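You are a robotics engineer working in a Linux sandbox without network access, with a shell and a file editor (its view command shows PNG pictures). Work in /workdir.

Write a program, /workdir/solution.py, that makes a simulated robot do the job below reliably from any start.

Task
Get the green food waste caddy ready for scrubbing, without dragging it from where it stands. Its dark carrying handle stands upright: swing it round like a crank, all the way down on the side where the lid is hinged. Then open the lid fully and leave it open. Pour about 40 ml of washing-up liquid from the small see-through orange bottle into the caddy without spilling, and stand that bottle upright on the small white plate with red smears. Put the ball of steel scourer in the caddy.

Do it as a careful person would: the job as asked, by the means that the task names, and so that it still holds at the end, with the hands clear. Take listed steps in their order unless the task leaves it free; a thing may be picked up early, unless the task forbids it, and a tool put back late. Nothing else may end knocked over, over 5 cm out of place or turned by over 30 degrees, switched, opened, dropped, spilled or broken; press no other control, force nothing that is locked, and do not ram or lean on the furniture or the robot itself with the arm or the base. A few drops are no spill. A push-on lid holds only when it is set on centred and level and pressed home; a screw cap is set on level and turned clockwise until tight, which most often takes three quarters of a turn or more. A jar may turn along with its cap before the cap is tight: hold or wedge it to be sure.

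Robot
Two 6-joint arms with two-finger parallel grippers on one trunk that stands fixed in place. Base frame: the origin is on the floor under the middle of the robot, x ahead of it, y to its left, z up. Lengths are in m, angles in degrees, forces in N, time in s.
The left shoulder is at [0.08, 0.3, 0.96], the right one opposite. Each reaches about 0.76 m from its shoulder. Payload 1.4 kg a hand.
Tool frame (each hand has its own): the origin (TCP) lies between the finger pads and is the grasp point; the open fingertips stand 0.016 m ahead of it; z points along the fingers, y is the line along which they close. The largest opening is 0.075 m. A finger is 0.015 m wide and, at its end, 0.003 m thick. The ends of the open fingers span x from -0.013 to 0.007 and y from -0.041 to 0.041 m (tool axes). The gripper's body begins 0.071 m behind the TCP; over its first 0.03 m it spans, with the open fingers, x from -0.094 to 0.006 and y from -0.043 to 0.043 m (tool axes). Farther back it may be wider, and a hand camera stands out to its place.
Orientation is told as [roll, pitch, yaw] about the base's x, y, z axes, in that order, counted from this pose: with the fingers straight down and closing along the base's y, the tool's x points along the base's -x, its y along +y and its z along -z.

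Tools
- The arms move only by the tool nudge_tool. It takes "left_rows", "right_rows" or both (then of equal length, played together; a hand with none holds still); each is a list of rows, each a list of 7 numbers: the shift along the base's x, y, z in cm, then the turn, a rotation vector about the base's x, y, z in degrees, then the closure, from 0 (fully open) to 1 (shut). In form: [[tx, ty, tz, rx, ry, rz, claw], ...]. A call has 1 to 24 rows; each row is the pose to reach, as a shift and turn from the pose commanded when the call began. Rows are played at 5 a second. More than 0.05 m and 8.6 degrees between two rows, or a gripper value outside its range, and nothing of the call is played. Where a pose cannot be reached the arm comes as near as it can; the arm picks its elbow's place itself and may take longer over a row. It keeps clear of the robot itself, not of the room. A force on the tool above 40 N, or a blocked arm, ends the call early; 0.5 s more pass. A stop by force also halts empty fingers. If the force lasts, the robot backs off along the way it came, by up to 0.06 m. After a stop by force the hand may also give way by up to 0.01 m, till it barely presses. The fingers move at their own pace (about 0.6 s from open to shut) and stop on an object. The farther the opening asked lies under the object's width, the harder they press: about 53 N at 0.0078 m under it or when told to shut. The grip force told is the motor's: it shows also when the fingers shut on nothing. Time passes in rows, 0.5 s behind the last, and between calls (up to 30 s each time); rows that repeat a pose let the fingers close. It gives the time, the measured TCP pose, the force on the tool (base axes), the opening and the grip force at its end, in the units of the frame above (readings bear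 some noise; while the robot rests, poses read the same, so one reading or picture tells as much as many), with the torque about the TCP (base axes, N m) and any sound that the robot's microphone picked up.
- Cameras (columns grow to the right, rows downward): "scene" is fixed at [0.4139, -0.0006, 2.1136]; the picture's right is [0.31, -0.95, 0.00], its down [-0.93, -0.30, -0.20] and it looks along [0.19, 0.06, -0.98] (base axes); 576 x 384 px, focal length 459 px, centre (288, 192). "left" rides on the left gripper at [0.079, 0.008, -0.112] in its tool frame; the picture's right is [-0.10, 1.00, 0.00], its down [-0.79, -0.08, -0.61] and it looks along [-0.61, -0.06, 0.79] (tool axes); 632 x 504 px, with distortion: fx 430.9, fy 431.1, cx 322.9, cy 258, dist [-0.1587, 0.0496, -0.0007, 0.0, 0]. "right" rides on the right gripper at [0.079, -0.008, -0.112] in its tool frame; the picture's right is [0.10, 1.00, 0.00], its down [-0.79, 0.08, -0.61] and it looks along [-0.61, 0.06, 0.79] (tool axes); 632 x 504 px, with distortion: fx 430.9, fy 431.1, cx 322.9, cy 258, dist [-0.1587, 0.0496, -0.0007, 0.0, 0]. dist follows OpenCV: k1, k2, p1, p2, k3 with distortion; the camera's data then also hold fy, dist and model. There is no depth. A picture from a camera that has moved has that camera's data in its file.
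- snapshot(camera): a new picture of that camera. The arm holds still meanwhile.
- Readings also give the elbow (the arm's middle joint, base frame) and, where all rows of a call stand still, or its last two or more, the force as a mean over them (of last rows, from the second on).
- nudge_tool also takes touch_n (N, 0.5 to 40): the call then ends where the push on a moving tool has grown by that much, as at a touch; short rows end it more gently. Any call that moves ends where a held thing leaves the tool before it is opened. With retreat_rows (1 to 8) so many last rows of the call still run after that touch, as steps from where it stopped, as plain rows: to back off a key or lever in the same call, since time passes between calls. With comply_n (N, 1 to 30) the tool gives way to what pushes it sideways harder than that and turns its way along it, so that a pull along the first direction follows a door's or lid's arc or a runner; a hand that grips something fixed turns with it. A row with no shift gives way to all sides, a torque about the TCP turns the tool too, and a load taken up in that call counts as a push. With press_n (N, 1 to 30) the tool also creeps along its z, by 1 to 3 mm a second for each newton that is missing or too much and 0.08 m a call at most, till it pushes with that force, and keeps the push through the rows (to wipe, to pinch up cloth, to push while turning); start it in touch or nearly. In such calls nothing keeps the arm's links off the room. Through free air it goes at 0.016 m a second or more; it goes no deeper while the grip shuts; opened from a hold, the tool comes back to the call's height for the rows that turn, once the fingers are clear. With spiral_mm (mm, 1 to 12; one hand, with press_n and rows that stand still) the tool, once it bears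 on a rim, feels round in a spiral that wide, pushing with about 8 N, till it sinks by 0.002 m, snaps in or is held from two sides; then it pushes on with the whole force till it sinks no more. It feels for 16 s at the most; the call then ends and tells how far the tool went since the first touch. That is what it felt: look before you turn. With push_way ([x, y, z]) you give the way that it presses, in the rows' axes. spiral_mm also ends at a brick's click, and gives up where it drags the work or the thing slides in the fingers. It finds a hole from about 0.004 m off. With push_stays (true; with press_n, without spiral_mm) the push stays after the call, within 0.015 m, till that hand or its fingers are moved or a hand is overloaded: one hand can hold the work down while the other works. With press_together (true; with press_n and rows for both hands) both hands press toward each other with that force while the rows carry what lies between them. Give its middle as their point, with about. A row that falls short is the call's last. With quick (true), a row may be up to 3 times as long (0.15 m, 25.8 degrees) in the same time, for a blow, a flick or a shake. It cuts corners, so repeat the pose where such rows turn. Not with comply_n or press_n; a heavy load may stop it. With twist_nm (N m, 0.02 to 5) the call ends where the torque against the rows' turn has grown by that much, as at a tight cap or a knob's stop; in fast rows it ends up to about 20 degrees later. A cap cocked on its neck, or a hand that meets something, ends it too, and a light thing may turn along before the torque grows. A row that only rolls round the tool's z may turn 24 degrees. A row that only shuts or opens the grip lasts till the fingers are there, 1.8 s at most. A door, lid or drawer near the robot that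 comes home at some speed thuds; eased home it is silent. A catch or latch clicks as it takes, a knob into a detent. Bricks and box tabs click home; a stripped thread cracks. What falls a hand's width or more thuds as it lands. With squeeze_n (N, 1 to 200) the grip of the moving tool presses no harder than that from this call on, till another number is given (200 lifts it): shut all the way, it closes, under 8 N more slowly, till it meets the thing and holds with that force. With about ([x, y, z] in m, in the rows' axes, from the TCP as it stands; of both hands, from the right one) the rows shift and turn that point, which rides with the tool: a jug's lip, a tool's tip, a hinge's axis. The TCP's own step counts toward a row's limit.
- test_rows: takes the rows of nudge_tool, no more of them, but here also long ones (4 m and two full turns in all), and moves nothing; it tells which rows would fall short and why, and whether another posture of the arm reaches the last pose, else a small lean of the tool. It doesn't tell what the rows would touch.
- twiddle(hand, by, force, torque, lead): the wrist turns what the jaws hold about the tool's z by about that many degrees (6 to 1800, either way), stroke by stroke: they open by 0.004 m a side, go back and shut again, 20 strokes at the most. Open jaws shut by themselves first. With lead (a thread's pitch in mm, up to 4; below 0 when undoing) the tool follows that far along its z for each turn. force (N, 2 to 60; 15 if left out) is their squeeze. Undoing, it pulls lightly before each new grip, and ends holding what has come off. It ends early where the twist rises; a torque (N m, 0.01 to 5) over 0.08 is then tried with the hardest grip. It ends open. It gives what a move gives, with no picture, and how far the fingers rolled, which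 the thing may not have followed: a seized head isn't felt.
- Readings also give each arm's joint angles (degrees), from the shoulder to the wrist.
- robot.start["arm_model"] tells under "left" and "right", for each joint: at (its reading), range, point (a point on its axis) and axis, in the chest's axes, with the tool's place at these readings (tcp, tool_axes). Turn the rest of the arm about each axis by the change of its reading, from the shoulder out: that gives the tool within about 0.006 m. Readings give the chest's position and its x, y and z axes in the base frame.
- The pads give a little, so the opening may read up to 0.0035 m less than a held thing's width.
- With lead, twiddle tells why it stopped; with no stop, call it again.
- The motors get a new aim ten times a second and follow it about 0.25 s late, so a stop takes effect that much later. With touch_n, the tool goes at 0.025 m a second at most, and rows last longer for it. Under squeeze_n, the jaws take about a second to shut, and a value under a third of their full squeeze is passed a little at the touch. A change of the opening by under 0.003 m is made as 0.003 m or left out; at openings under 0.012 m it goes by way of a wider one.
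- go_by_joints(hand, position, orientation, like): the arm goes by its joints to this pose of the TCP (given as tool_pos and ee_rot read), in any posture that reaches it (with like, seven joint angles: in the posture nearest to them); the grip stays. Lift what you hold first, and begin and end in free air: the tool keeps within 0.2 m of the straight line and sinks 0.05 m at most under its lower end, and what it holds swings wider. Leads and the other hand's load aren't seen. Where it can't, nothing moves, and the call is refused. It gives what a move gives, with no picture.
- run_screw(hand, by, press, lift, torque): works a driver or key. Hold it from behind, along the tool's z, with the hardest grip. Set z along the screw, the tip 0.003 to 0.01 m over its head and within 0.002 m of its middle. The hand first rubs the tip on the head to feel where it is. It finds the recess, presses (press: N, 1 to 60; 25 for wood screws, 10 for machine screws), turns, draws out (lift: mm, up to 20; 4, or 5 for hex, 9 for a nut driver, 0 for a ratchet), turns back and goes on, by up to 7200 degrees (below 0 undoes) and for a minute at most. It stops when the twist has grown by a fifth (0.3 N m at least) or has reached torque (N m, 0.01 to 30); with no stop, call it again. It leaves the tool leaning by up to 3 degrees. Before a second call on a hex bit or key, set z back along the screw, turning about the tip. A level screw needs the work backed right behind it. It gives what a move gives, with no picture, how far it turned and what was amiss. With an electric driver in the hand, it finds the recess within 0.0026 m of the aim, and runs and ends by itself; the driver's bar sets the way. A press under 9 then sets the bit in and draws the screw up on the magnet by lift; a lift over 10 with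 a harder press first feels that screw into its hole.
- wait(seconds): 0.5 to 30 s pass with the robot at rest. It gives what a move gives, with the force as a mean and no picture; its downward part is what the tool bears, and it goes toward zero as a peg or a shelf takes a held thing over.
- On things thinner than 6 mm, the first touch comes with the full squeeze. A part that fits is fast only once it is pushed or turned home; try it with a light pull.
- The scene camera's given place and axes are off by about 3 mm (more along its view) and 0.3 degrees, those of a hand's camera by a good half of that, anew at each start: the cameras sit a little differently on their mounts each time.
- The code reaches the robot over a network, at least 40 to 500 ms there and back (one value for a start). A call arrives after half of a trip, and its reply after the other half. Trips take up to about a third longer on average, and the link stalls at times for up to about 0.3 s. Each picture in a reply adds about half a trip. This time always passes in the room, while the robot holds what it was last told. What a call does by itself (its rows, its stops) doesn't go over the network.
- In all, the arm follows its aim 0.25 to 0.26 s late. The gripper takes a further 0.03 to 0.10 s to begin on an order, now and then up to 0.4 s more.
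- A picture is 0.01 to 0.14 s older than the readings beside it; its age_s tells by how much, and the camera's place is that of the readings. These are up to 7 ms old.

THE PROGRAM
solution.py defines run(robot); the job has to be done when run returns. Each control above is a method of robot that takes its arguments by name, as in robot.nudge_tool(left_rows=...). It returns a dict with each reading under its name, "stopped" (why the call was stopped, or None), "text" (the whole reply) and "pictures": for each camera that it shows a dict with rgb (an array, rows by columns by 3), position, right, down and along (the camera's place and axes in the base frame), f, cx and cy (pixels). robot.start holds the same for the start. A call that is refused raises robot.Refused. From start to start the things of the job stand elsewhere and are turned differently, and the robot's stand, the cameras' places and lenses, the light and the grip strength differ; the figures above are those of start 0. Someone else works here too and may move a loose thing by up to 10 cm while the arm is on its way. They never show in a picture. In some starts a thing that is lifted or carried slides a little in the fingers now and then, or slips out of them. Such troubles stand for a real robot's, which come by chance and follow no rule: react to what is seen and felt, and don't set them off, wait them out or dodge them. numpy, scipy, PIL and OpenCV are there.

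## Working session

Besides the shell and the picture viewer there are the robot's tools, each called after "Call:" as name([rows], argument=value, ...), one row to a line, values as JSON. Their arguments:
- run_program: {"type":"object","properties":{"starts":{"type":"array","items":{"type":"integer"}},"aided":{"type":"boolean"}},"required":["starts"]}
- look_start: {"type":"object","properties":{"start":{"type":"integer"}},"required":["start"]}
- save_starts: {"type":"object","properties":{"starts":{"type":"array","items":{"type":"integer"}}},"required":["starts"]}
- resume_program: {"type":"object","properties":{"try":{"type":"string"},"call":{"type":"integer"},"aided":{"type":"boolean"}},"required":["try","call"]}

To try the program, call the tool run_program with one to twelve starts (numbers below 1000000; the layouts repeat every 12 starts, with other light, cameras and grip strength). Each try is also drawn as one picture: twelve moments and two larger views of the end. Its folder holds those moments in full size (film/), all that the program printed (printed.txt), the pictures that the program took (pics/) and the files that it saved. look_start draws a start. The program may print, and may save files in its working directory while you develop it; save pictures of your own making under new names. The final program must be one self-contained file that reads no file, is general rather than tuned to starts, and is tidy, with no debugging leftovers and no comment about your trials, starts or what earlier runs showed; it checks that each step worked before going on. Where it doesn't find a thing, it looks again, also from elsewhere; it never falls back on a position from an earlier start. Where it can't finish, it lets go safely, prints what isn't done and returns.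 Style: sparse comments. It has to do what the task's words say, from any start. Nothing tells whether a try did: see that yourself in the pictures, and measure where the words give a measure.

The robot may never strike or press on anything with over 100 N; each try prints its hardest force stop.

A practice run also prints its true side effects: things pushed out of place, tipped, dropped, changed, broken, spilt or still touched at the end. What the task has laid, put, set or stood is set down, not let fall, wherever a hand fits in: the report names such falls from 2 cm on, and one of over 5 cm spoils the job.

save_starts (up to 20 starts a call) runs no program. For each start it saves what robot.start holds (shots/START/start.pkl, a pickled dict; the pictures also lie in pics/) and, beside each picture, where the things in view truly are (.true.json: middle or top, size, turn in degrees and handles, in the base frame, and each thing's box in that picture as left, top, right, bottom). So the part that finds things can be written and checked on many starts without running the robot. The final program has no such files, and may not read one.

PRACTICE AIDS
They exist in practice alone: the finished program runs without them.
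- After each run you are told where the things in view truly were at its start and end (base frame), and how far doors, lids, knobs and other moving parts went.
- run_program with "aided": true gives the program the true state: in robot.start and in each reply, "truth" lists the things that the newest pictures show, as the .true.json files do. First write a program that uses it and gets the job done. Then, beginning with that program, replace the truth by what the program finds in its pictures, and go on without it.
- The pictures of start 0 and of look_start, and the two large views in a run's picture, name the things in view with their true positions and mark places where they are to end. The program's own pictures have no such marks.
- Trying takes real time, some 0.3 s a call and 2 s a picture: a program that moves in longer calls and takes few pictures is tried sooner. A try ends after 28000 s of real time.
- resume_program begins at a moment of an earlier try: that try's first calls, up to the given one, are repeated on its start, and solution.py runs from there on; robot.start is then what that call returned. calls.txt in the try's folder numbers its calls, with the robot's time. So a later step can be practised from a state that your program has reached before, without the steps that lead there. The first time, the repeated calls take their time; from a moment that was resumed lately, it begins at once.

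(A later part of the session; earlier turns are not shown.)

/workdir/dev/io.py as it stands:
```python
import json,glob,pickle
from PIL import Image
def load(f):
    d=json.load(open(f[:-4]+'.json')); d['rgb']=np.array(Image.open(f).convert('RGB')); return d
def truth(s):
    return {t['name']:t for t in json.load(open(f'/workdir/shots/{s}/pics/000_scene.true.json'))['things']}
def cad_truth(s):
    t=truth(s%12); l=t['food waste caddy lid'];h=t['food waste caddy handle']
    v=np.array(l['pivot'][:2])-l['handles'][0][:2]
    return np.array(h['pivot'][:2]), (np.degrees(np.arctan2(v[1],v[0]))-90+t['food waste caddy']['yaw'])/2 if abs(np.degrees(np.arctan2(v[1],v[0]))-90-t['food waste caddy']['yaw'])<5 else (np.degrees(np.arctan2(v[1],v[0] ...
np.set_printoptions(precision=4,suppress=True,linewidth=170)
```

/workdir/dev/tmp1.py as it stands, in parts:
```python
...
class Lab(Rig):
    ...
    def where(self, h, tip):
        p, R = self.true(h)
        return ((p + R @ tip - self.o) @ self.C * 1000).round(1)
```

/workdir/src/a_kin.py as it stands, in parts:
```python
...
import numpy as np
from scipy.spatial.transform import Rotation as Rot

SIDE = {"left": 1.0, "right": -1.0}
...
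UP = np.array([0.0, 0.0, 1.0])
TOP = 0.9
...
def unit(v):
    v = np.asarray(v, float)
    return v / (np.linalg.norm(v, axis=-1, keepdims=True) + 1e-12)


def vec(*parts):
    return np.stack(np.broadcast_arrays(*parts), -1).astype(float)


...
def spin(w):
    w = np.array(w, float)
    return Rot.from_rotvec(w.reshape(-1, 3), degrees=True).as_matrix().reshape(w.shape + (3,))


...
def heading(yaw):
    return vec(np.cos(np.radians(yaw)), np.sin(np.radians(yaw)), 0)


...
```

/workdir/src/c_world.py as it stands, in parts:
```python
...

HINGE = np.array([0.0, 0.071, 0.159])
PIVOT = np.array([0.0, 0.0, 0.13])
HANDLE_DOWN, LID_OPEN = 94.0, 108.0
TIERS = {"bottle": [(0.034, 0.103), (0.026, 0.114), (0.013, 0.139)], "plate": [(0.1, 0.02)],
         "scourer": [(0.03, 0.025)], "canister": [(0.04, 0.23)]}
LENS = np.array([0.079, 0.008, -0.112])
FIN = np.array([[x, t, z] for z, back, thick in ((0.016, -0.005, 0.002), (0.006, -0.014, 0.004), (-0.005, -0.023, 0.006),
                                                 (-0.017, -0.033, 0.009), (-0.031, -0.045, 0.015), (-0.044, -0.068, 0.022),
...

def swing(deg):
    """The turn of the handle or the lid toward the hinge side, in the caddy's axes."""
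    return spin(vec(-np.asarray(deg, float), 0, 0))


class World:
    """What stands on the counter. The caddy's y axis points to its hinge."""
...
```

View /workdir/m.png

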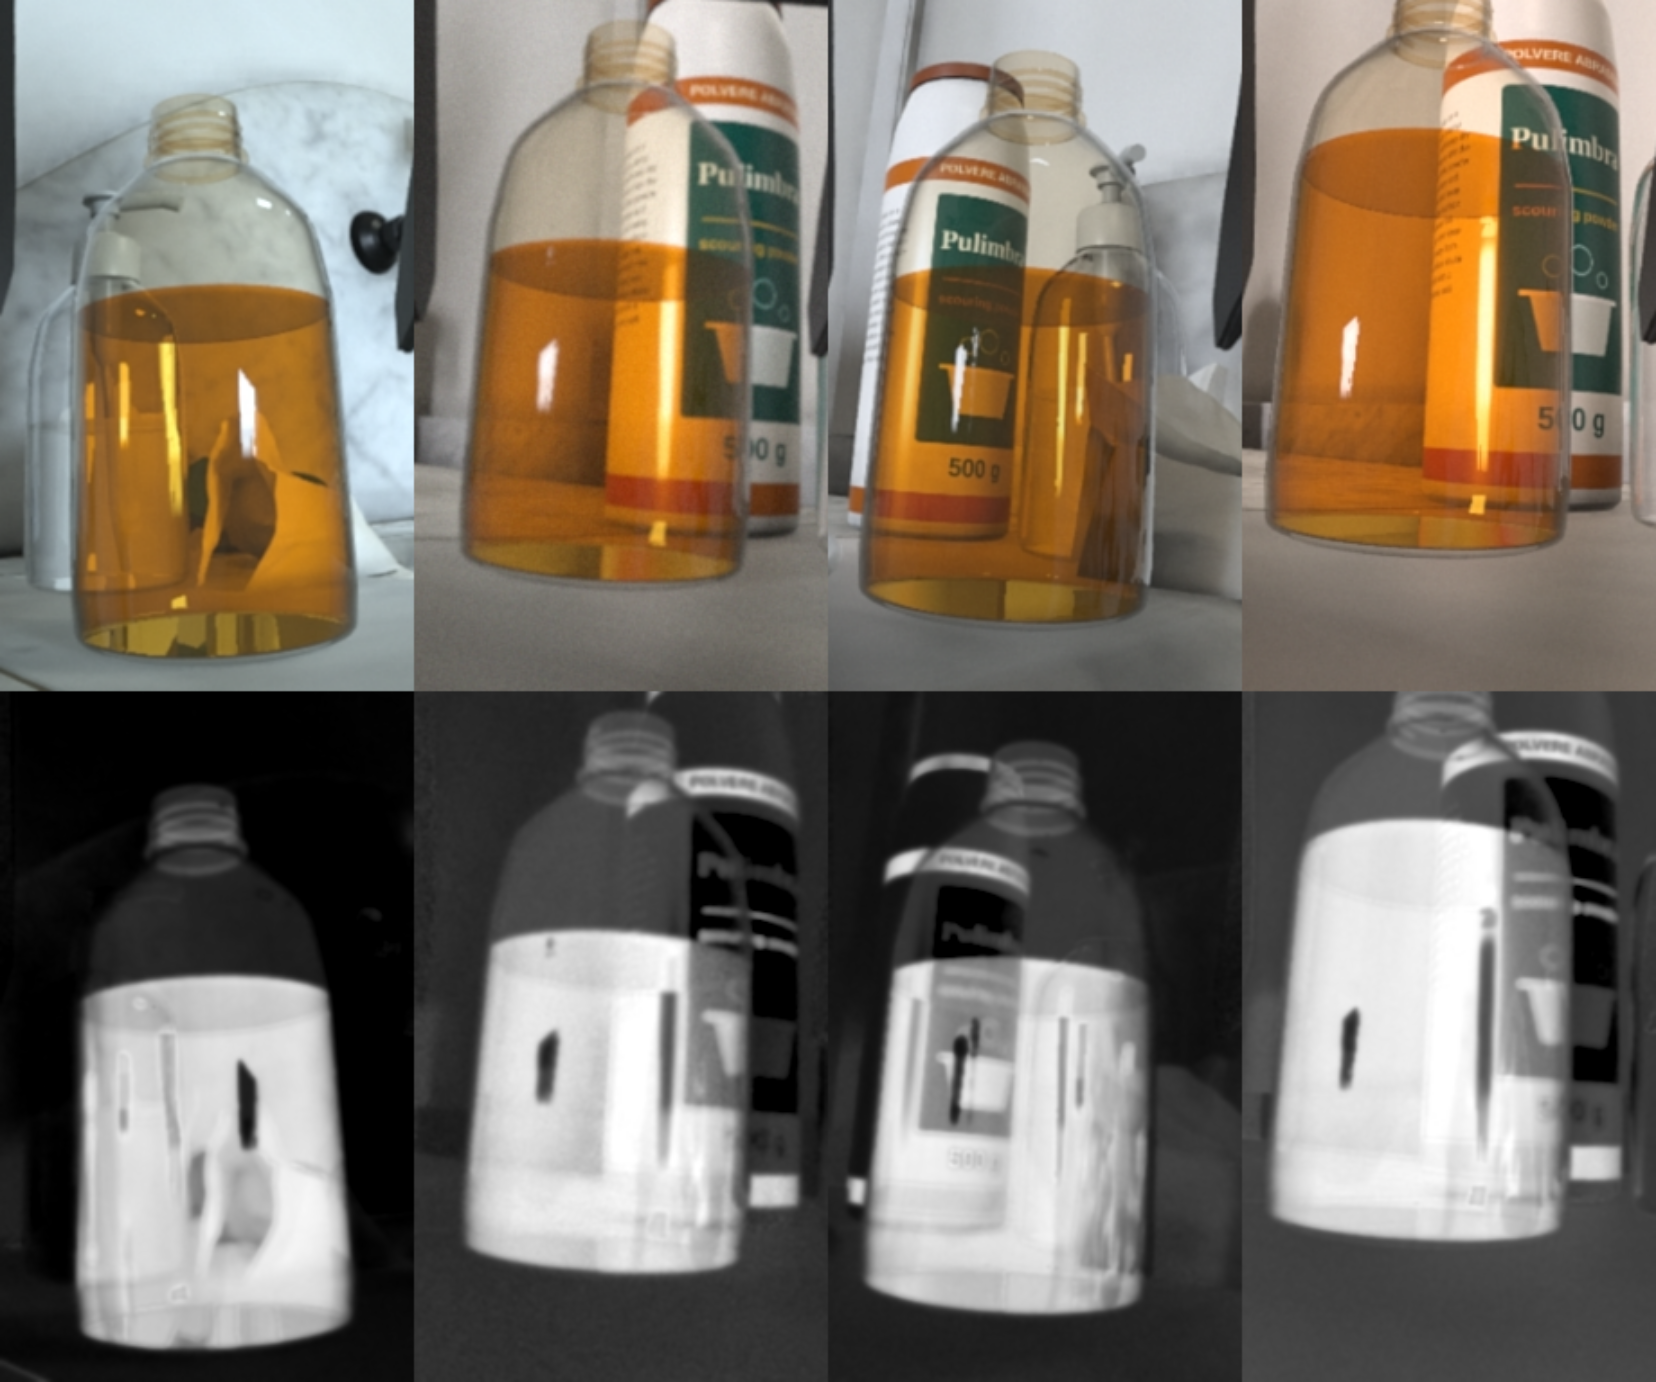

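```bash
cd /workdir; cat > src/b_vis.py <<'E'


# ---------------------------------------------------------------- pictures and edges

GREEN, DARK, LIQUID, NECK = range(4)
COARSE, FINE, DISTANT = (24, 24, 16, 16, 10, 6, 6, 4, 3, 2, 1.5), (10, 6, 4, 3, 2, 1.5), (4, 3, 2, 1.5, 1, 1)


class View:
    """A white-balanced picture with its camera; `covers` are convex things that hide part of it."""

    def __init__(self, pic):
        img = cv2.GaussianBlur(np.asarray(pic["rgb"], np.float32), (0, 0), 0.8)
        px = img[::4, ::4].reshape(-1, 3)
        grey = px[(np.ptp(px, axis=1) < 0.25 * px.max(1)) & (px.max(1) > 40) & (px.max(1) < 245)]
        self.img = img / np.median(grey / grey.mean(1, keepdims=True), axis=0) if len(grey) > 200 else img
        u, _, v = np.linalg.svd(np.array([pic["right"], pic["down"], pic["along"]], float).T)
        self.at, self.R, self.f = np.array(pic["position"], float), u @ v, float(pic["f"])
        self.K = np.array([[self.f, 0, pic["cx"] - 0.5], [0, pic.get("fy", self.f), pic["cy"] - 0.5], [0, 0, 1.0]])
        self.dist = np.array(pic.get("dist", np.zeros(5)), float)
        self.size = np.array(img.shape[1::-1])
        self.covers, self.step = [], 2.0

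    def flat(self, P):
        c = (P - self.at) @ self.R
        return self.f * c[..., :2] / np.maximum(c[..., 2:], 0.01)

    def pixels(self, P):
        n = self.flat(P) / self.f
        r2 = np.minimum((n * n).sum(-1, keepdims=True), 1.5)
        k1, k2, p1, p2, k3 = self.dist
        m = n * (1 + r2 * (k1 + r2 * (k2 + r2 * k3))) + 2 * n * (n @ [p2, p1])[..., None] + r2 * [p2, p1]
        return m * self.K[[0, 1], [0, 1]] + self.K[:2, 2]

    def shows(self, P):
        px, flat = self.pixels(P), self.flat(P)
        free = (px > 3).all(-1) & (px < self.size - 4).all(-1) & ((P - self.at) @ self.R[:, 2] > 0.03)
        for cover in self.covers:
            free &= outside(flat, self.flat(cover)) > 4
        return free

    def sample(self, px, img):
        flat = np.resize(np.asarray(px, np.float32), (px.size // 2048 + 1, 1024, 2))
        values = cv2.remap(img, flat, None, cv2.INTER_LINEAR, borderMode=cv2.BORDER_REPLICATE)
        return values.reshape((-1,) + img.shape[2:])[:px.size // 2].reshape(px.shape[:-1] + img.shape[2:])


def greenness(col):
    return (col[..., 1] - 0.5 * (col[..., 0] + col[..., 2])) / (col[..., 1] + 15)


def tint(col):
    return np.log((col[..., 0] + 8) / (col[..., 2] + 8))


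def hull(points):
    return cv2.convexHull(points.astype(np.float32), returnPoints=False)[:, 0]


def outside(points, shape):
    """How far 2D points lie outside the convex hull of `shape`."""
    h = shape[hull(shape)]
    n = unit((np.roll(h, -1, 0) - h)[:, ::-1] * [1, -1])
    return (points @ n.T - (h * n).sum(1)).max(-1)


def in_front(P, eye, solid):
    """Whether the lines of sight to points miss a convex solid."""
    faces = ConvexHull(solid).equations
    a, b = faces[:, :3] @ eye + faces[:, 3], P @ faces[:, :3].T + faces[:, 3]
    t = a / np.where(np.abs(a - b) > 1e-9, a - b, 1e-9)
    return np.where(a > b, t, 0).max(1) > np.minimum(np.where(a < b, t, 1).min(1), 1)


def outline(view, parts):
    """Points on the visible outlines of convex parts, each as two corners, a fraction between them and a kind of edge."""
    flats = [view.flat(corners) for _, corners in parts]
    found, first = [], 0
    for (kind, corners), flat in zip(parts, flats):
        h = hull(flat)
        h = np.r_[h, h[0]]
        s = np.r_[0, np.cumsum(np.linalg.norm(np.diff(flat[h], axis=0), axis=1) + 1e-9)]
        at = np.arange(view.step / 2, min(s[-1], 4000), view.step)
        k = np.searchsorted(s, at) - 1
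        rows = np.c_[h[k] + first, h[k + 1] + first, (at - s[k]) / np.diff(s)[k], np.full(len(k), kind)]
        P = corners[h[k]] + rows[:, 2:3] * (corners[h[k + 1]] - corners[h[k]])
        keep = view.shows(P)
        for (other, solid), shadow in zip(parts, flats):
            over = keep & (solid is not corners) & (outside(view.flat(P), shadow) < 0.3)
            if over.any() and (kind, other) == (DARK, GREEN):
                over[over] = ~in_front(P[over], view.at, solid)
            keep &= ~over
        found.append(rows[keep])
        first += len(corners)
    i, j, t, kind = np.vstack(found).T
    return i.astype(int), j.astype(int), t[:, None], kind.astype(int)


def find_edges(view, px, n, kind, sigma):
    """Along each outward normal, the offset of the likeliest edge of its kind, and a weight."""
    ds = max(0.5, sigma / 6)
    s = np.arange(-24, 25) * ds
    line = px[:, None] + s[:, None] * n[:, None]
    col = np.mean([view.sample(line + k * n[:, None, ::-1] * [1, -1], view.img) for k in (-1.2, 0, 1.2)], 0)
    a, b, s = col[:, 3:-7], col[:, 7:-3], s[5:-5]
    inner, outer = (col[:, :-10] + col[:, 1:-9]) / 2, (col[:, 10:] + col[:, 9:-1]) / 2
    gi, go = greenness(inner), greenness(outer)
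    if sigma > 4:
        rise = np.clip((np.clip(greenness(b), 0, 0.16) - np.clip(greenness(a), 0, 0.16)) / 0.1, -1, 1)
        green = np.maximum(-rise, 0) * (go < 0.1)
        dark = np.maximum(np.clip((b - a).sum(-1) / (b.sum(-1) + 30) / 0.3, 0, 1) ** 2, rise)
        fall = np.clip(tint(a), 0, 1) - np.clip(tint(b), 0, 1)
    else:
        step = np.linalg.norm(col[:, 6:-4] - col[:, 4:-6], axis=-1) / (col[:, 5:-5].sum(-1) / 3 + 40)
        green = step * np.clip((gi - go) / 0.03, 0, 1) * np.clip(gi / 0.04, 0, 1) * np.clip((0.16 - go) / 0.06, 0, 1) / 0.12
        dark = step * np.where(go - gi > 0.06, 1 / 0.12, (outer.sum(-1) > inner.sum(-1)) / 0.2)
        fall = 2.5 * (np.exp(-tint(b)) - np.exp(-tint(a)))
    dark *= (np.abs(gi) < 0.12) * (inner.mean(-1) < 130)
    liquid, neck = fall / 0.5 * (tint(inner) > 0.3), fall / 0.25 * (tint(inner) - tint(outer) < 0.8)
    strength = np.maximum(np.choose(kind[:, None], [green, dark, liquid, neck]), 0)
    k = (strength * np.exp(-0.5 * (s / (1.5 * sigma)) ** 2))[:, 1:-1].argmax(1) + 1
    peak = strength * (np.abs(s - s[k][:, None]) <= 2.1 * ds)
    peak = np.maximum(peak - 0.5 * peak.max(1, keepdims=True), 0)
    return (peak * s).sum(1) / (peak.sum(1) + 1e-9), np.minimum(strength[np.arange(len(k)), k], 1) ** 2


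class Fit:
    """A shape laid onto the edges in a picture.

    The unknowns are its shift, its turn (degrees) about `pivot` and the shape's `own` numbers; `spread` is how well each was known.
    """

    def __init__(self, view, shape, pose, spread, sigmas, own=(), pivot=0.0, points=outline):
        self.start, self.pivot, self.shape = pose, pivot, shape
        x = x0 = np.r_[np.zeros(6), own]
        prior = np.diag(1 / (np.array(spread, float) + 1e-7) ** 2)
        self.support, self.evidence, self.doubt = 0.0, 0.0, np.linalg.inv(prior)
        for sigma in sigmas:
            i, j, t, kind = points(view, self.parts(x))
            if len(i) < 12:
                break

            def seen(x, ahead=0.0):
                corners = np.vstack([c for _, c in self.parts(x)])
                return view.pixels(corners[i] + (t + ahead) * (corners[j] - corners[i]))

            px = seen(x)
            n = unit((seen(x, 0.01) - px)[:, ::-1] * [1, -1])
            off, weight = find_edges(view, px, n, kind, sigma)
            J = np.stack([((seen(x + 1e-4 * d) - px) * n).sum(1) / 1e-4 if known else 0 * off for d, known in zip(np.eye(len(x)), spread)], 1)
            d = 0 * x
            for width in (1.5, 1.5, 0.5, 0.5, 0.5, 0.5):
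                w = weight / (1 + ((off - J @ d) / (sigma * width)) ** 2) ** 2 / (1.5 * sigma) ** 2
                self.doubt = np.linalg.inv(J.T @ (J * w[:, None]) + prior)
                d = self.doubt @ (J.T @ (w * off) - prior @ (x - x0))
            x = x + d
            self.hits, self.kind, self.px = weight * np.exp(-0.5 * ((off - J @ d) / sigma) ** 2), kind, px + n * (J @ d)[:, None]
            self.support, self.evidence = self.hits.mean(), (self.hits - 0.35).sum()
        self.x, self.own = x, x[6:]
        self.p, self.R = self.pose(x)

    def pose(self, x):
        turn = spin(x[3:6])
        return self.pivot + x[:3] + turn @ (self.start[0] - self.pivot), turn @ self.start[1]

    def parts(self, x):
        p, R = self.pose(x)
        return [(kind, p + corners @ R.T) for kind, corners in self.shape(*x[6:])]


def best(fits):
    return max(fits, key=lambda fit: fit.evidence)


# ---------------------------------------------------------------- shapes

HINGE = np.array([0.0, 0.071, 0.159])
PIVOT = np.array([0.0, 0.0, 0.13])
HANDLE_DOWN, LID_OPEN = 94.0, 108.0
LENS = np.array([0.079, 0.008, -0.112])
BORE, SHOULDER, THROAT, LIP = 0.0323, 0.088, 0.119, 0.139
ROUND = heading(np.arange(0, 360, 9.0))
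HEIGHTS = np.arange(0.0015, LIP, 0.00025)
RADII = BORE - (BORE - 0.01) * np.clip((HEIGHTS - SHOULDER) / (THROAT - SHOULDER), 0, 1) ** 1.84


def swing(deg):
    """The turn of the handle or the lid toward the hinge side, in the caddy's axes."""
    return spin(vec(-np.asarray(deg, float), 0, 0))


def ring(a, b, r, z):
    q = [a - r, b - r, z] + r * heading(np.linspace(0, 90, 9))
    return np.vstack([q, q * [-1, 1, 1], q * [-1, -1, 1], q * [1, -1, 1]])


def box(lo, hi):
    return np.stack(np.meshgrid(*zip(lo, hi)), -1).reshape(-1, 3)


BODY = [np.vstack([ring(0.0632, 0.0503, 0.0343, 0), ring(0.0652, 0.0523, 0.0363, 0.003), ring(0.0762, 0.0635, 0.0368, 0.148)]),
        np.vstack([ring(0.0819, 0.0695, 0.0402, z) for z in (0.148, 0.158)])]
LID = [np.vstack([ring(0.0833 - e, 0.0704 - e, 0.0401 - e, z) for e, z in ((0.0017, 0.1595), (0, 0.162), (0, 0.1648), (0.001, 0.1688), (0.0034, 0.1708))]),
       np.vstack([box([-0.0341, -0.077, 0.162], [0.0341, -0.06, 0.165]), box([-0.0321, -0.075, 0.16], [0.0321, -0.06, 0.167])])]
BENDS = [(0.0939, -0.004, 0), (0.0939, 0.0881, 0), (0.0894, 0.0991, 45), (0.0784, 0.1036, 90)]
SECTIONS = [[[x - 0.0046 * k * np.cos(np.radians(a)), 0.0068 * y, z - 0.0046 * k * np.sin(np.radians(a))]
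             for k, y in ((0, 0.5), (0, -0.5), (1, 0.5), (1, -0.5), (0.5, 1), (0.5, -1))]
            for x, z, a in BENDS + [(-x, z, 180 - a) for x, z, a in BENDS[::-1]]]
FINGER_EDGE = np.array([(-43.8, 1.33, -30), (-14.6, -0.13, 5), (-5.15, 0.08, 15.9), (6.5, 0.08, 15.9), (6.5, 1.8, 15.9),
                        (6.5, 7.05, -12.65), (6.5, 15.1, -32)]) / 1000
FINGER = np.array([[7, 0, 16], [-5, 0, 16], [7, 3, 16], [-5, 3, 16], [7, 0, -60], [7, 30, -55], [7, 30, -70], [-70, 0, -55], [-70, 30, -60]]) / 1000


def caddy_shape(handle, lid):
    to_handle, to_lid = swing(handle), swing(lid)
    return ([(GREEN, part) for part in BODY + [HINGE + (part - HINGE) @ to_lid.T for part in LID]]
            + [(DARK, PIVOT + np.vstack(pair) @ to_handle.T) for pair in zip(SECTIONS, SECTIONS[1:])])


def upward(a, b):
    """The true vertical in the bottle's axes, from its slopes (degrees) along their x and y."""
    return unit([np.tan(np.radians(a)), np.tan(np.radians(b)), 1])


def bottle_shape(level, a=0.0, b=0.0):
    """The neck, and the liquid under a surface that cuts the axis at `level`."""
    up = upward(a, b)
    z = np.array([np.interp(level, np.maximum.accumulate(HEIGHTS + RADII * slope), HEIGHTS) for slope in ROUND @ up / up[2]])
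    walls = [ROUND * np.interp(h, HEIGHTS, RADII)[:, None] + vec(0, 0, h) for h in (z, np.minimum(z, 0.102), np.minimum(z, SHOULDER), np.minimum(z, 0.004))]
    return [(LIQUID, np.vstack(walls + [ROUND * (BORE - 0.0015) + 0.0015 * UP])), (NECK, np.vstack([ROUND * 0.0114 + h * UP for h in (0.121, LIP)]))]


def volume(level, up):
    """Millilitres under that surface."""
    c = np.clip((level - HEIGHTS) * up[2] / (np.hypot(up[0], up[1]) + 1e-6) / RADII, -1, 1)
    return float((RADII ** 2 * (np.pi - np.arccos(c) + c * np.sqrt(1 - c * c))).sum() * 250)


def brim_tilt(ml):
    """The tilt at which so much liquid stands at the lip."""
    tilts = np.arange(89.5, 30, -0.5)
    return float(np.interp(ml, [volume(LIP - 0.01 * np.tan(np.radians(t)), upward(t, 0)) for t in tilts], tilts))


def hand_view(pic, hand, gap, mount):
    """The picture of a hand's camera in the tool's frame, and the pose at which the tool read when it was taken."""
    view, s = View(pic), SIDE[hand]
    axes = np.array([[-0.0995 * s, 0.995, 0.0], [-0.7866, -0.0787 * s, -0.6125], [-0.6094, -0.0609 * s, 0.7905]])
    u, _, v = np.linalg.svd(axes.T)
    R = view.R @ (u @ v).T
    read = view.at - R @ (LENS * [1, s, 1]), R
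    view.at, view.R, view.step = LENS * [1, s, 1] + mount, u @ v, 5.0
    finger = FINGER + [0, gap / 2, 0]
    view.covers = [finger, finger * [1, -1, 1], box([-0.094, -0.07, -0.09], [0.007, 0.07, -0.058])]
    return view, read


def mount_of(view, gap):
    """How far a hand's camera sits off its place, from where it shows the fingers."""
    edge = FINGER_EDGE + [0, gap / 2, 0]
    i, t = np.array([(k, (m + 0.7) / (n + 0.4)) for k, n in enumerate((24, 8, 8, 0, 24, 12)) for m in range(n)]).T
    i = i.astype(int)
    points = np.r_[i, i + 8], np.r_[i + 1, i + 7], np.r_[t, 1 - t][:, None], np.full(2 * len(i), DARK)
    fit = Fit(view, lambda: [(DARK, edge), (DARK, edge * [1, -1, 1])], (np.zeros(3), np.eye(3)), [0.002] * 3 + [0.17] * 3, FINE,
              pivot=view.at, points=lambda *_: points)
    return -fit.x[:3] * (fit.support > 0.3)
E
python3 - <<'E'
import re
s=open('/workdir/src/a_kin.py').read()
s=s.replace("from scipy.spatial.transform","from scipy.spatial import ConvexHull\nfrom scipy.spatial.transform")
open('/workdir/src/a_kin.py','w').write(s)
s=open('/workdir/src/c_world.py').read()
s=s.replace('''HINGE = np.array([0.0, 0.071, 0.159])
PIVOT = np.array([0.0, 0.0, 0.13])
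HANDLE_DOWN, LID_OPEN = 94.0, 108.0
''','').replace('LENS = np.array([0.079, 0.008, -0.112])\n','').replace('''def swing(deg):
    """The turn of the handle or the lid toward the hinge side, in the caddy's axes."""
    return spin(vec(-np.asarray(deg, float), 0, 0))


''','')
open('/workdir/src/c_world.py','w').write(s)
E
cat > dev/all.py <<'E'
import sys,time,glob
exec(''.join(open(f).read() for f in sorted(glob.glob('/workdir/src/*.py'))))
exec(open('/workdir/dev/io.py').read())
def thing(s,n): return np.array(truth(s%12)[{'bottle':'washing-up liquid bottle','plate':'side plate','scourer':'steel scourer'}[n]]['centre'])
def pics(run,cam): return sorted(glob.glob(f'/workdir/runs/{run}/pics/*{cam}.png'))
def overlay(v,fit,sc=1,rot=True,crop=None):
    im=cv2.resize(255*(np.clip(v.img,0,255)/255)**.7,None,fx=sc,fy=sc,interpolation=cv2.INTER_CUBIC).clip(0,255).astype(np.uint8)
    if fit is not None and hasattr(fit,'px'):
        for a,k in zip(fit.px,fit.hits): cv2.circle(im,tuple(int(q) for q in np.round((a+.5)*sc-.5)),1 if sc<2 else 2,(255,0,0) if k>.3 else (0,0,255),-1)
    if crop is not None:
        x,y,r=(int(q*sc) for q in crop); im=np.pad(im,((r,r),(r,r),(0,0)))[max(y,0):max(y,0)+2*r,max(x,0):max(x,0)+2*r]
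    return im[::-1,::-1] if rot else im
def mont(ims,cols,name='m.png'):
    h=max(i.shape[0] for i in ims);w=max(i.shape[1] for i in ims); W=np.zeros((h*((len(ims)+cols-1)//cols),w*cols,3),np.uint8)
    for k,i in enumerate(ims): W[h*(k//cols):h*(k//cols)+i.shape[0],w*(k%cols):w*(k%cols)+i.shape[1]]=i
    Image.fromarray(W).save('/workdir/'+name)
E
cat > t.py <<'E'
exec(open('dev/all.py').read())
ims=[]
for s in range(36,48):
    run=f'014_start{s}'; c,yaw=cad_truth(s); o=np.r_[c,TOP]; C=spin([0,0,yaw])
    for h in SIDE:
        P=pics(run,h)
        ms=[mount_of(hand_view(load(f),h,.0749,0)[0],.0749) for f in P[:3]]
        v,(p,R)=hand_view(load(P[2]),h,.0749,ms[1]); t=time.time()
        fs=[Fit(v,lambda:caddy_shape(0,0),((o-p)@R,R.T@C@spin([0,0,k])),[.01]*3+[3]*3,COARSE) for k in (0,180)]
        f=fs[0]
        print(s,h,(np.array(ms)*1000).round(1).tolist(),(f.x*[1e3,1e3,1e3,1,1,1]).round(1),'sup %.2f ev %.0f wrong %.0f'%(f.support,f.evidence,fs[1].evidence),'%.1fs'%(time.time()-t))
        if h=='right': ims.append(overlay(v,f,.75))
mont(ims,4)
E
python3 t.py
```

```text
36 left [[1.5, 0.5, -2.6], [1.5, 0.4, -2.5], [1.5, 0.4, -2.4]] [-6.3 -2.7 -2.4 -0.5 -1.3 -1.3] sup 0.71 ev 71 wrong 61 0.3s
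36 right [[-1.7, 0.7, 1.9], [-1.7, 0.8, 2.1], [-1.7, 0.8, 2.1]] [ 0.5 -2.6  5.5  1.6  0.8  1.6] sup 0.16 ev -53 wrong -53 0.3s
37 left [[-1.8, 0.8, 0.6], [-1.8, 0.7, 0.9], [-1.9, 0.7, 1.0]] [-1.6  0.1  1.8  0.5 -0.5  0.3] sup 0.79 ev 118 wrong 103 0.4s
37 right [[-0.7, -0.8, -0.6], [-0.8, -0.8, -0.4], [-0.7, -0.7, -0.5]] [ 2.4 -3.7  4.6 -1.   1.7 -0.5] sup 0.89 ev 165 wrong 165 0.4s
38 left [[-0.2, 0.2, -0.8], [-0.2, 0.1, -0.7], [-0.2, 0.1, -0.5]] [-7.9 -3.2 -0.9 -1.  -1.2 -0.3] sup 0.64 ev 74 wrong 70 0.4s
38 right [[-0.8, -0.9, -1.5], [-0.8, -0.8, -1.2], [-0.8, -0.8, -1.4]] [-3.7  1.4  0.3 -1.2 -1.3 -2.8] sup 0.82 ev 129 wrong 129 0.3s
39 left [[-2.4, 1.2, 0.5], [-2.5, 1.2, 0.8], [-2.5, 1.1, 0.9]] [-15.9  -1.5  -0.9  -1.5  -3.2   4.9] sup 0.72 ev 103 wrong 102 0.4s
39 right [[-0.8, 1.3, -1.6], [-0.8, 1.3, -1.3], [-0.7, 1.4, -1.4]] [-10.4   3.8  -6.    0.6  -3.2   1. ] sup 0.69 ev 89 wrong 89 0.3s
40 left [[1.3, 0.1, 1.2], [1.3, -0.0, 1.4], [1.4, -0.0, 1.4]] [1.9 3.2 3.9 1.4 1.2 0.5] sup 0.84 ev 146 wrong 146 0.4s
40 right [[0.4, -0.2, -1.3], [0.4, -0.3, -1.0], [0.4, -0.2, -1.2]] [ 1.9 -0.6  4.5 -1.5  1.1  1.2] sup 0.67 ev 82 wrong 70 0.4s
41 left [[-0.9, -1.4, 1.8], [-0.9, -1.5, 2.0], [-0.9, -1.5, 2.1]] [ 4.5  4.9  7.8  1.   3.3 -0.5] sup 0.84 ev 136 wrong 134 0.4s
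41 right [[-1.4, -1.1, 1.5], [-1.4, -1.1, 1.9], [-1.3, -1.1, 1.7]] [-0.1 -0.9  4.5 -1.2  0.8 -1.5] sup 0.81 ev 127 wrong 135 0.4s
42 left [[1.2, 1.7, -2.6], [1.3, 1.6, -2.6], [1.3, 1.6, -2.3]] [-5.7 -3.8  1.4 -1.7 -0.4 -1.2] sup 0.76 ev 100 wrong 89 0.4s
42 right [[1.9, -0.3, -2.0], [2.0, -0.3, -1.9], [2.0, -0.3, -2.0]] [-0.9  0.5  2.6 -0.8 -0.7 -2. ] sup 0.83 ev 126 wrong 126 0.4s
43 left [[-0.7, 1.1, 2.2], [-0.7, 1.1, 2.1], [-0.6, 1.1, 2.0]] [-8.2 -3.8 -6.6  0.7 -3.3  0.7] sup 0.76 ev 118 wrong 118 0.4s
43 right [[-1.7, -0.3, 3.5], [-1.6, -0.3, 3.9], [-1.6, -0.3, 3.8]] [ 1.1 -1.9  4.8  1.   2.1  2. ] sup 0.66 ev 86 wrong 83 0.4s
44 left [[0.8, 1.9, 2.2], [0.9, 1.8, 2.2], [0.8, 1.9, 2.3]] [-3.6 -1.1  2.1  0.9  0.2  2.4] sup 0.84 ev 139 wrong 139 0.4s
44 right [[-3.5, 0.1, 4.2], [-3.6, 0.1, 4.5], [-3.6, 0.1, 4.4]] [-0.1 -1.2  2.9  1.4  0.9  1.7] sup 0.59 ev 60 wrong 43 0.4s
45 left [[0.4, -1.1, -0.2], [0.4, -1.1, 0.2], [0.3, -1.2, 0.2]] [-5.5  2.5  2.2  1.  -0.5  5.6] sup 0.77 ev 104 wrong 89 0.5s
45 right [[-1.1, 0.6, 3.8], [-1.1, 0.7, 4.1], [-1.1, 0.7, 3.7]] [-10.4   7.1  -4.1  -0.8  -3.6   0.6] sup 0.85 ev 152 wrong 152 0.4s
46 left [[-1.1, -0.0, -0.9], [-1.0, -0.0, -0.9], [-1.0, -0.1, -0.8]] [-2.  -1.5  0.4  0.9 -1.3  0.7] sup 0.72 ev 98 wrong 86 0.4s
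46 right [[-4.2, -0.5, 1.5], [-4.1, -0.4, 1.6], [-4.2, -0.4, 1.7]] [-0.2 -0.6  2.2 -1.1  0.4 -2.2] sup 0.82 ev 149 wrong 149 0.4s
47 left [[-0.1, -0.3, -1.8], [-0.1, -0.4, -1.7], [-0.1, -0.4, -1.5]] [-0.5  1.7  4.9 -1.1  1.5 -2.3] sup 0.77 ev 119 wrong 114 0.4s
47 right [[-0.9, -0.9, -0.1], [-0.9, -0.8, 0.2], [-0.8, -0.8, -0.0]] [-0.  -3.   3.5 -0.3  0.7 -2. ] sup 0.78 ev 131 wrong 123 0.4s
```

View /workdir/m.png

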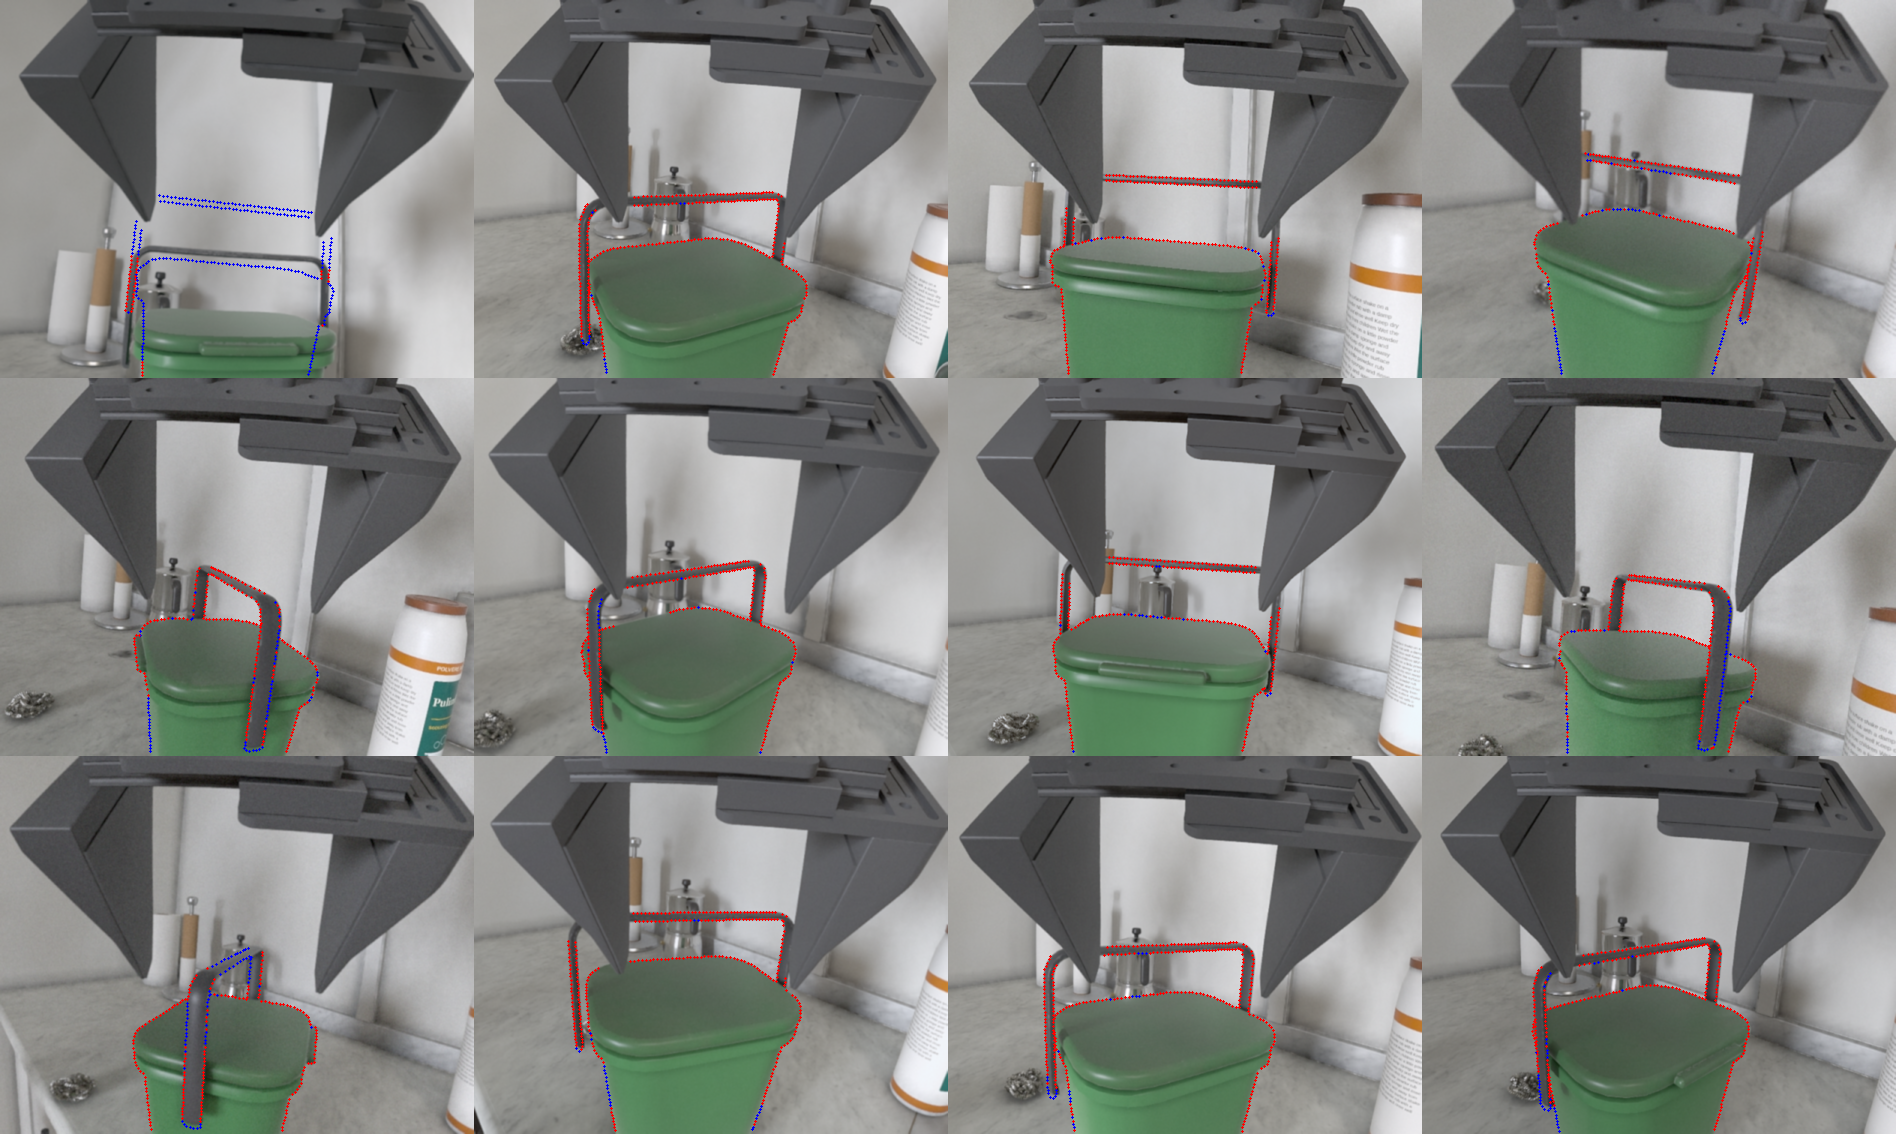

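```bash
cd /workdir; cat runs/014_start36/printed.txt | head -20; cat runs/014_start36/calls.txt | cut -c1-200 | head -16; cat runs/014_start36/pics/010_right.json; echo; cat runs/014_start44/pics/010_right.json; echo; grep -h view runs/014_start*/printed.txt | cut -c1-90
```

```text
view left 6.7 miss [-0.3  4.3  8.6] [ 0.2 -0.4  0.7] slack [0. 0. 4. 0. 0. 0.]
view right 14.1 miss [-0.3 -3.   5.6] [-0.4  0.5 -0.8] slack [0. 0. 4. 0. 0. 0.]
pre right 22.0 miss [ 1.   0.6 10.3] [0.4 0.3 0.3] slack [0. 0. 4. 0. 0. 0.]
pre2 right 25.0 miss [-0.2  0.4  0.5] [ 0.2 -0.6 -0.2] slack [-0.4 -0.2 -8.   0.   0.   0. ]
pre left 28.4 miss [ 1.2 -1.   4.1] [-0.2 -0.5 -0.2] slack [0. 0. 4. 0. 0. 0.]
pre2 left 33.3 miss [-1.   0.4 -1.3] [ 0.3 -0.7  0.2] slack [ 0.2  1.9 -4.   0.   0.   0. ]
1 2.9 s nudge_tool
2 3.2 s snapshot
3 3.5 s snapshot
4 6.7 s nudge_tool
5 7.0 s snapshot
6 10.1 s nudge_tool
7 10.4 s snapshot
8 14.1 s nudge_tool
9 14.4 s snapshot
10 18.1 s nudge_tool
11 22.0 s nudge_tool
12 22.3 s snapshot
13 23.8 s nudge_tool
14 25.0 s nudge_tool
15 25.4 s snapshot
16 28.4 s nudge_tool
{"position": [0.4659, -0.072, 1.1047], "right": [-0.6657, 0.7412, -0.0864], "down": [-0.1581, -0.0269, 0.9871], "along": [0.7293, 0.6708, 0.1351], "f": 430.9, "cx": 322.9, "cy": 258.0, "fy": 431.1, "dist": [-0.1587, 0.0496, -0.0007, 0.0, 0], "model": "radial", "age_s": 0.039}
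{"position": [0.3478, -0.1468, 1.1811], "right": [-0.6811, 0.729, -0.0685], "down": [0.0496, 0.1392, 0.989], "along": [0.7305, 0.6702, -0.131], "f": 430.9, "cx": 322.9, "cy": 258.0, "fy": 431.1, "dist": [-0.1587, 0.0496, -0.0007, 0.0, 0], "model": "radial", "age_s": 0.038}
view left 6.7 miss [-0.3  4.3  8.6] [ 0.2 -0.4  0.7] slack [0. 0. 4. 0. 0. 0.]
view right 14.1 miss [-0.3 -3.   5.6] [-0.4  0.5 -0.8] slack [0. 0. 4. 0. 0. 0.]
view left 5.5 miss [-0.3  3.5  4.8] [ 0.  -0.3  0.9] slack [0. 0. 4. 0. 0. 0.]
view right 11.0 miss [-0.1 -2.1  5.9] [ 0.  -0.4 -0.6] slack [0. 0. 4. 0. 0. 0.]
view left 7.3 miss [1.9 3.6 8.8] [-0.2 -0.9  0.7] slack [0. 0. 4. 0. 0. 0.]
view right 15.1 miss [ 0.1 -1.1  6.8] [ 0.1 -0.5 -0.6] slack [0. 0. 4. 0. 0. 0.]
view left 5.4 miss [0.8 2.5 4. ] [-0.1 -0.7  0.7] slack [0. 0. 4. 0. 0. 0.]
view right 11.1 miss [ 0.3 -2.1  6.2] [ 0.1 -0.6 -0.4] slack [0. 0. 4. 0. 0. 0.]
view left 6.5 miss [1.2 3.5 5.2] [ 0.2 -0.3  0.7] slack [0. 0. 4. 0. 0. 0.]
view right 13.1 miss [-0.3 -1.9  4.5] [ 0.1 -0.2 -0.8] slack [0. 0. 4. 0. 0. 0.]
view left 4.8 miss [-2.5  1.2  4. ] [ 0.1 -0.1  0.6] slack [0. 0. 4. 0. 0. 0.]
view right 10.2 miss [-0.5 -1.2  5.5] [ 0.4 -0.4 -0.8] slack [0. 0. 4. 0. 0. 0.]
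view left 6.1 miss [0.9 1.6 7.1] [-0.2 -0.4  0.9] slack [0. 0. 4. 0. 0. 0.]
view right 12.4 miss [ 0.2 -2.1  7.8] [ 0.1 -0.5 -0.9] slack [0. 0. 4. 0. 0. 0.]
view left 5.5 miss [-0.  -0.2  3.3] [0.1 0.2 0.7] slack [0. 0. 4. 0. 0. 0.]
view right 12.2 miss [ 0.7 -3.8  8.3] [ 0.2 -0.4 -0.7] slack [0. 0. 4. 0. 0. 0.]
view left 6.1 miss [-1.7  1.2  4.9] [ 0.  -0.2  0.9] slack [0. 0. 4. 0. 0. 0.]
view right 12.4 miss [-2.3 -2.2  6. ] [ 0.3 -0.4 -0.8] slack [0. 0. 4. 0. 0. 0.]
view left 6.2 miss [2.8 4.9 7. ] [-0.1 -0.4  0.7] slack [0. 0. 4. 0. 0. 0.]
view right 12.1 miss [-1.  -2.6  5.1] [ 0.5 -0.6 -0.9] slack [0. 0. 4. 0. 0. 0.]
view left 5.0 miss [0.4 1.4 5.3] [-0.1 -0.2  0.8] slack [0. 0. 4. 0. 0. 0.]
view right 11.0 miss [-0.  -4.4  5.5] [ 0.4 -0.5 -0.7] slack [0. 0. 4. 0. 0. 0.]
view left 5.6 miss [-2.3  1.7  4.9] [-0.  -0.   0.5] slack [0. 0. 4. 0. 0. 0.]
view right 11.7 miss [ 1.1 -3.2  4.8] [ 0.2 -0.3 -0.6] slack [0. 0. 4. 0. 0. 0.]
```

```bash
cd /workdir; cat > t.py <<'E'
exec(open('dev/all.py').read())
ims=[]
for s,h,k in ((36,'right',2),(44,'right',2),(43,'right',2),(39,'right',2)):
    run=f'014_start{s}'; c,yaw=cad_truth(s); o=np.r_[c,TOP]; C=spin([0,0,yaw])
    P=pics(run,h)
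    m=mount_of(hand_view(load(P[1]),h,.0749,0)[0],.0749)
    v,(p,R)=hand_view(load(P[k]),h,.0749,m)
    f=Fit(v,lambda a:caddy_shape(a,0),((o-p)@R,R.T@C),[.015]*3+[5]*3+[10],(48,48,36)+COARSE,own=[0])
    print(s,h,(f.x*[1e3,1e3,1e3,1,1,1,1]).round(1),'sup %.2f ev %.0f'%(f.support,f.evidence), np.sqrt(np.diag(f.doubt))*[1e3,1e3,1e3,1,1,1,1])
    ims.append(overlay(v,f,2,crop=(316,170,190)))
mont(ims,2)
E
python3 t.py
```

```text
36 right [25.5 -6.  18.1  1.8  6.3 -1.1  1.3] sup 0.83 ev 145 [1.3603 2.3439 1.009  0.665  0.3571 0.3261 1.2245]
44 right [-0.1 -1.4  3.1  1.3  0.9  1.8  0.2] sup 0.60 ev 61 [1.1418 0.8508 0.997  0.2848 0.359  0.2959 0.4524]
43 right [ 0.8 -1.5  4.9  1.   2.1  1.8 -0.4] sup 0.66 ev 85 [1.1965 0.8362 0.9588 0.2603 0.2861 0.2973 0.5173]
39 right [-10.4   4.1  -6.2   0.7  -3.2   1.1   0.3] sup 0.68 ev 88 [1.2692 1.7746 0.7829 0.585  0.3877 0.4847 1.6794]
```

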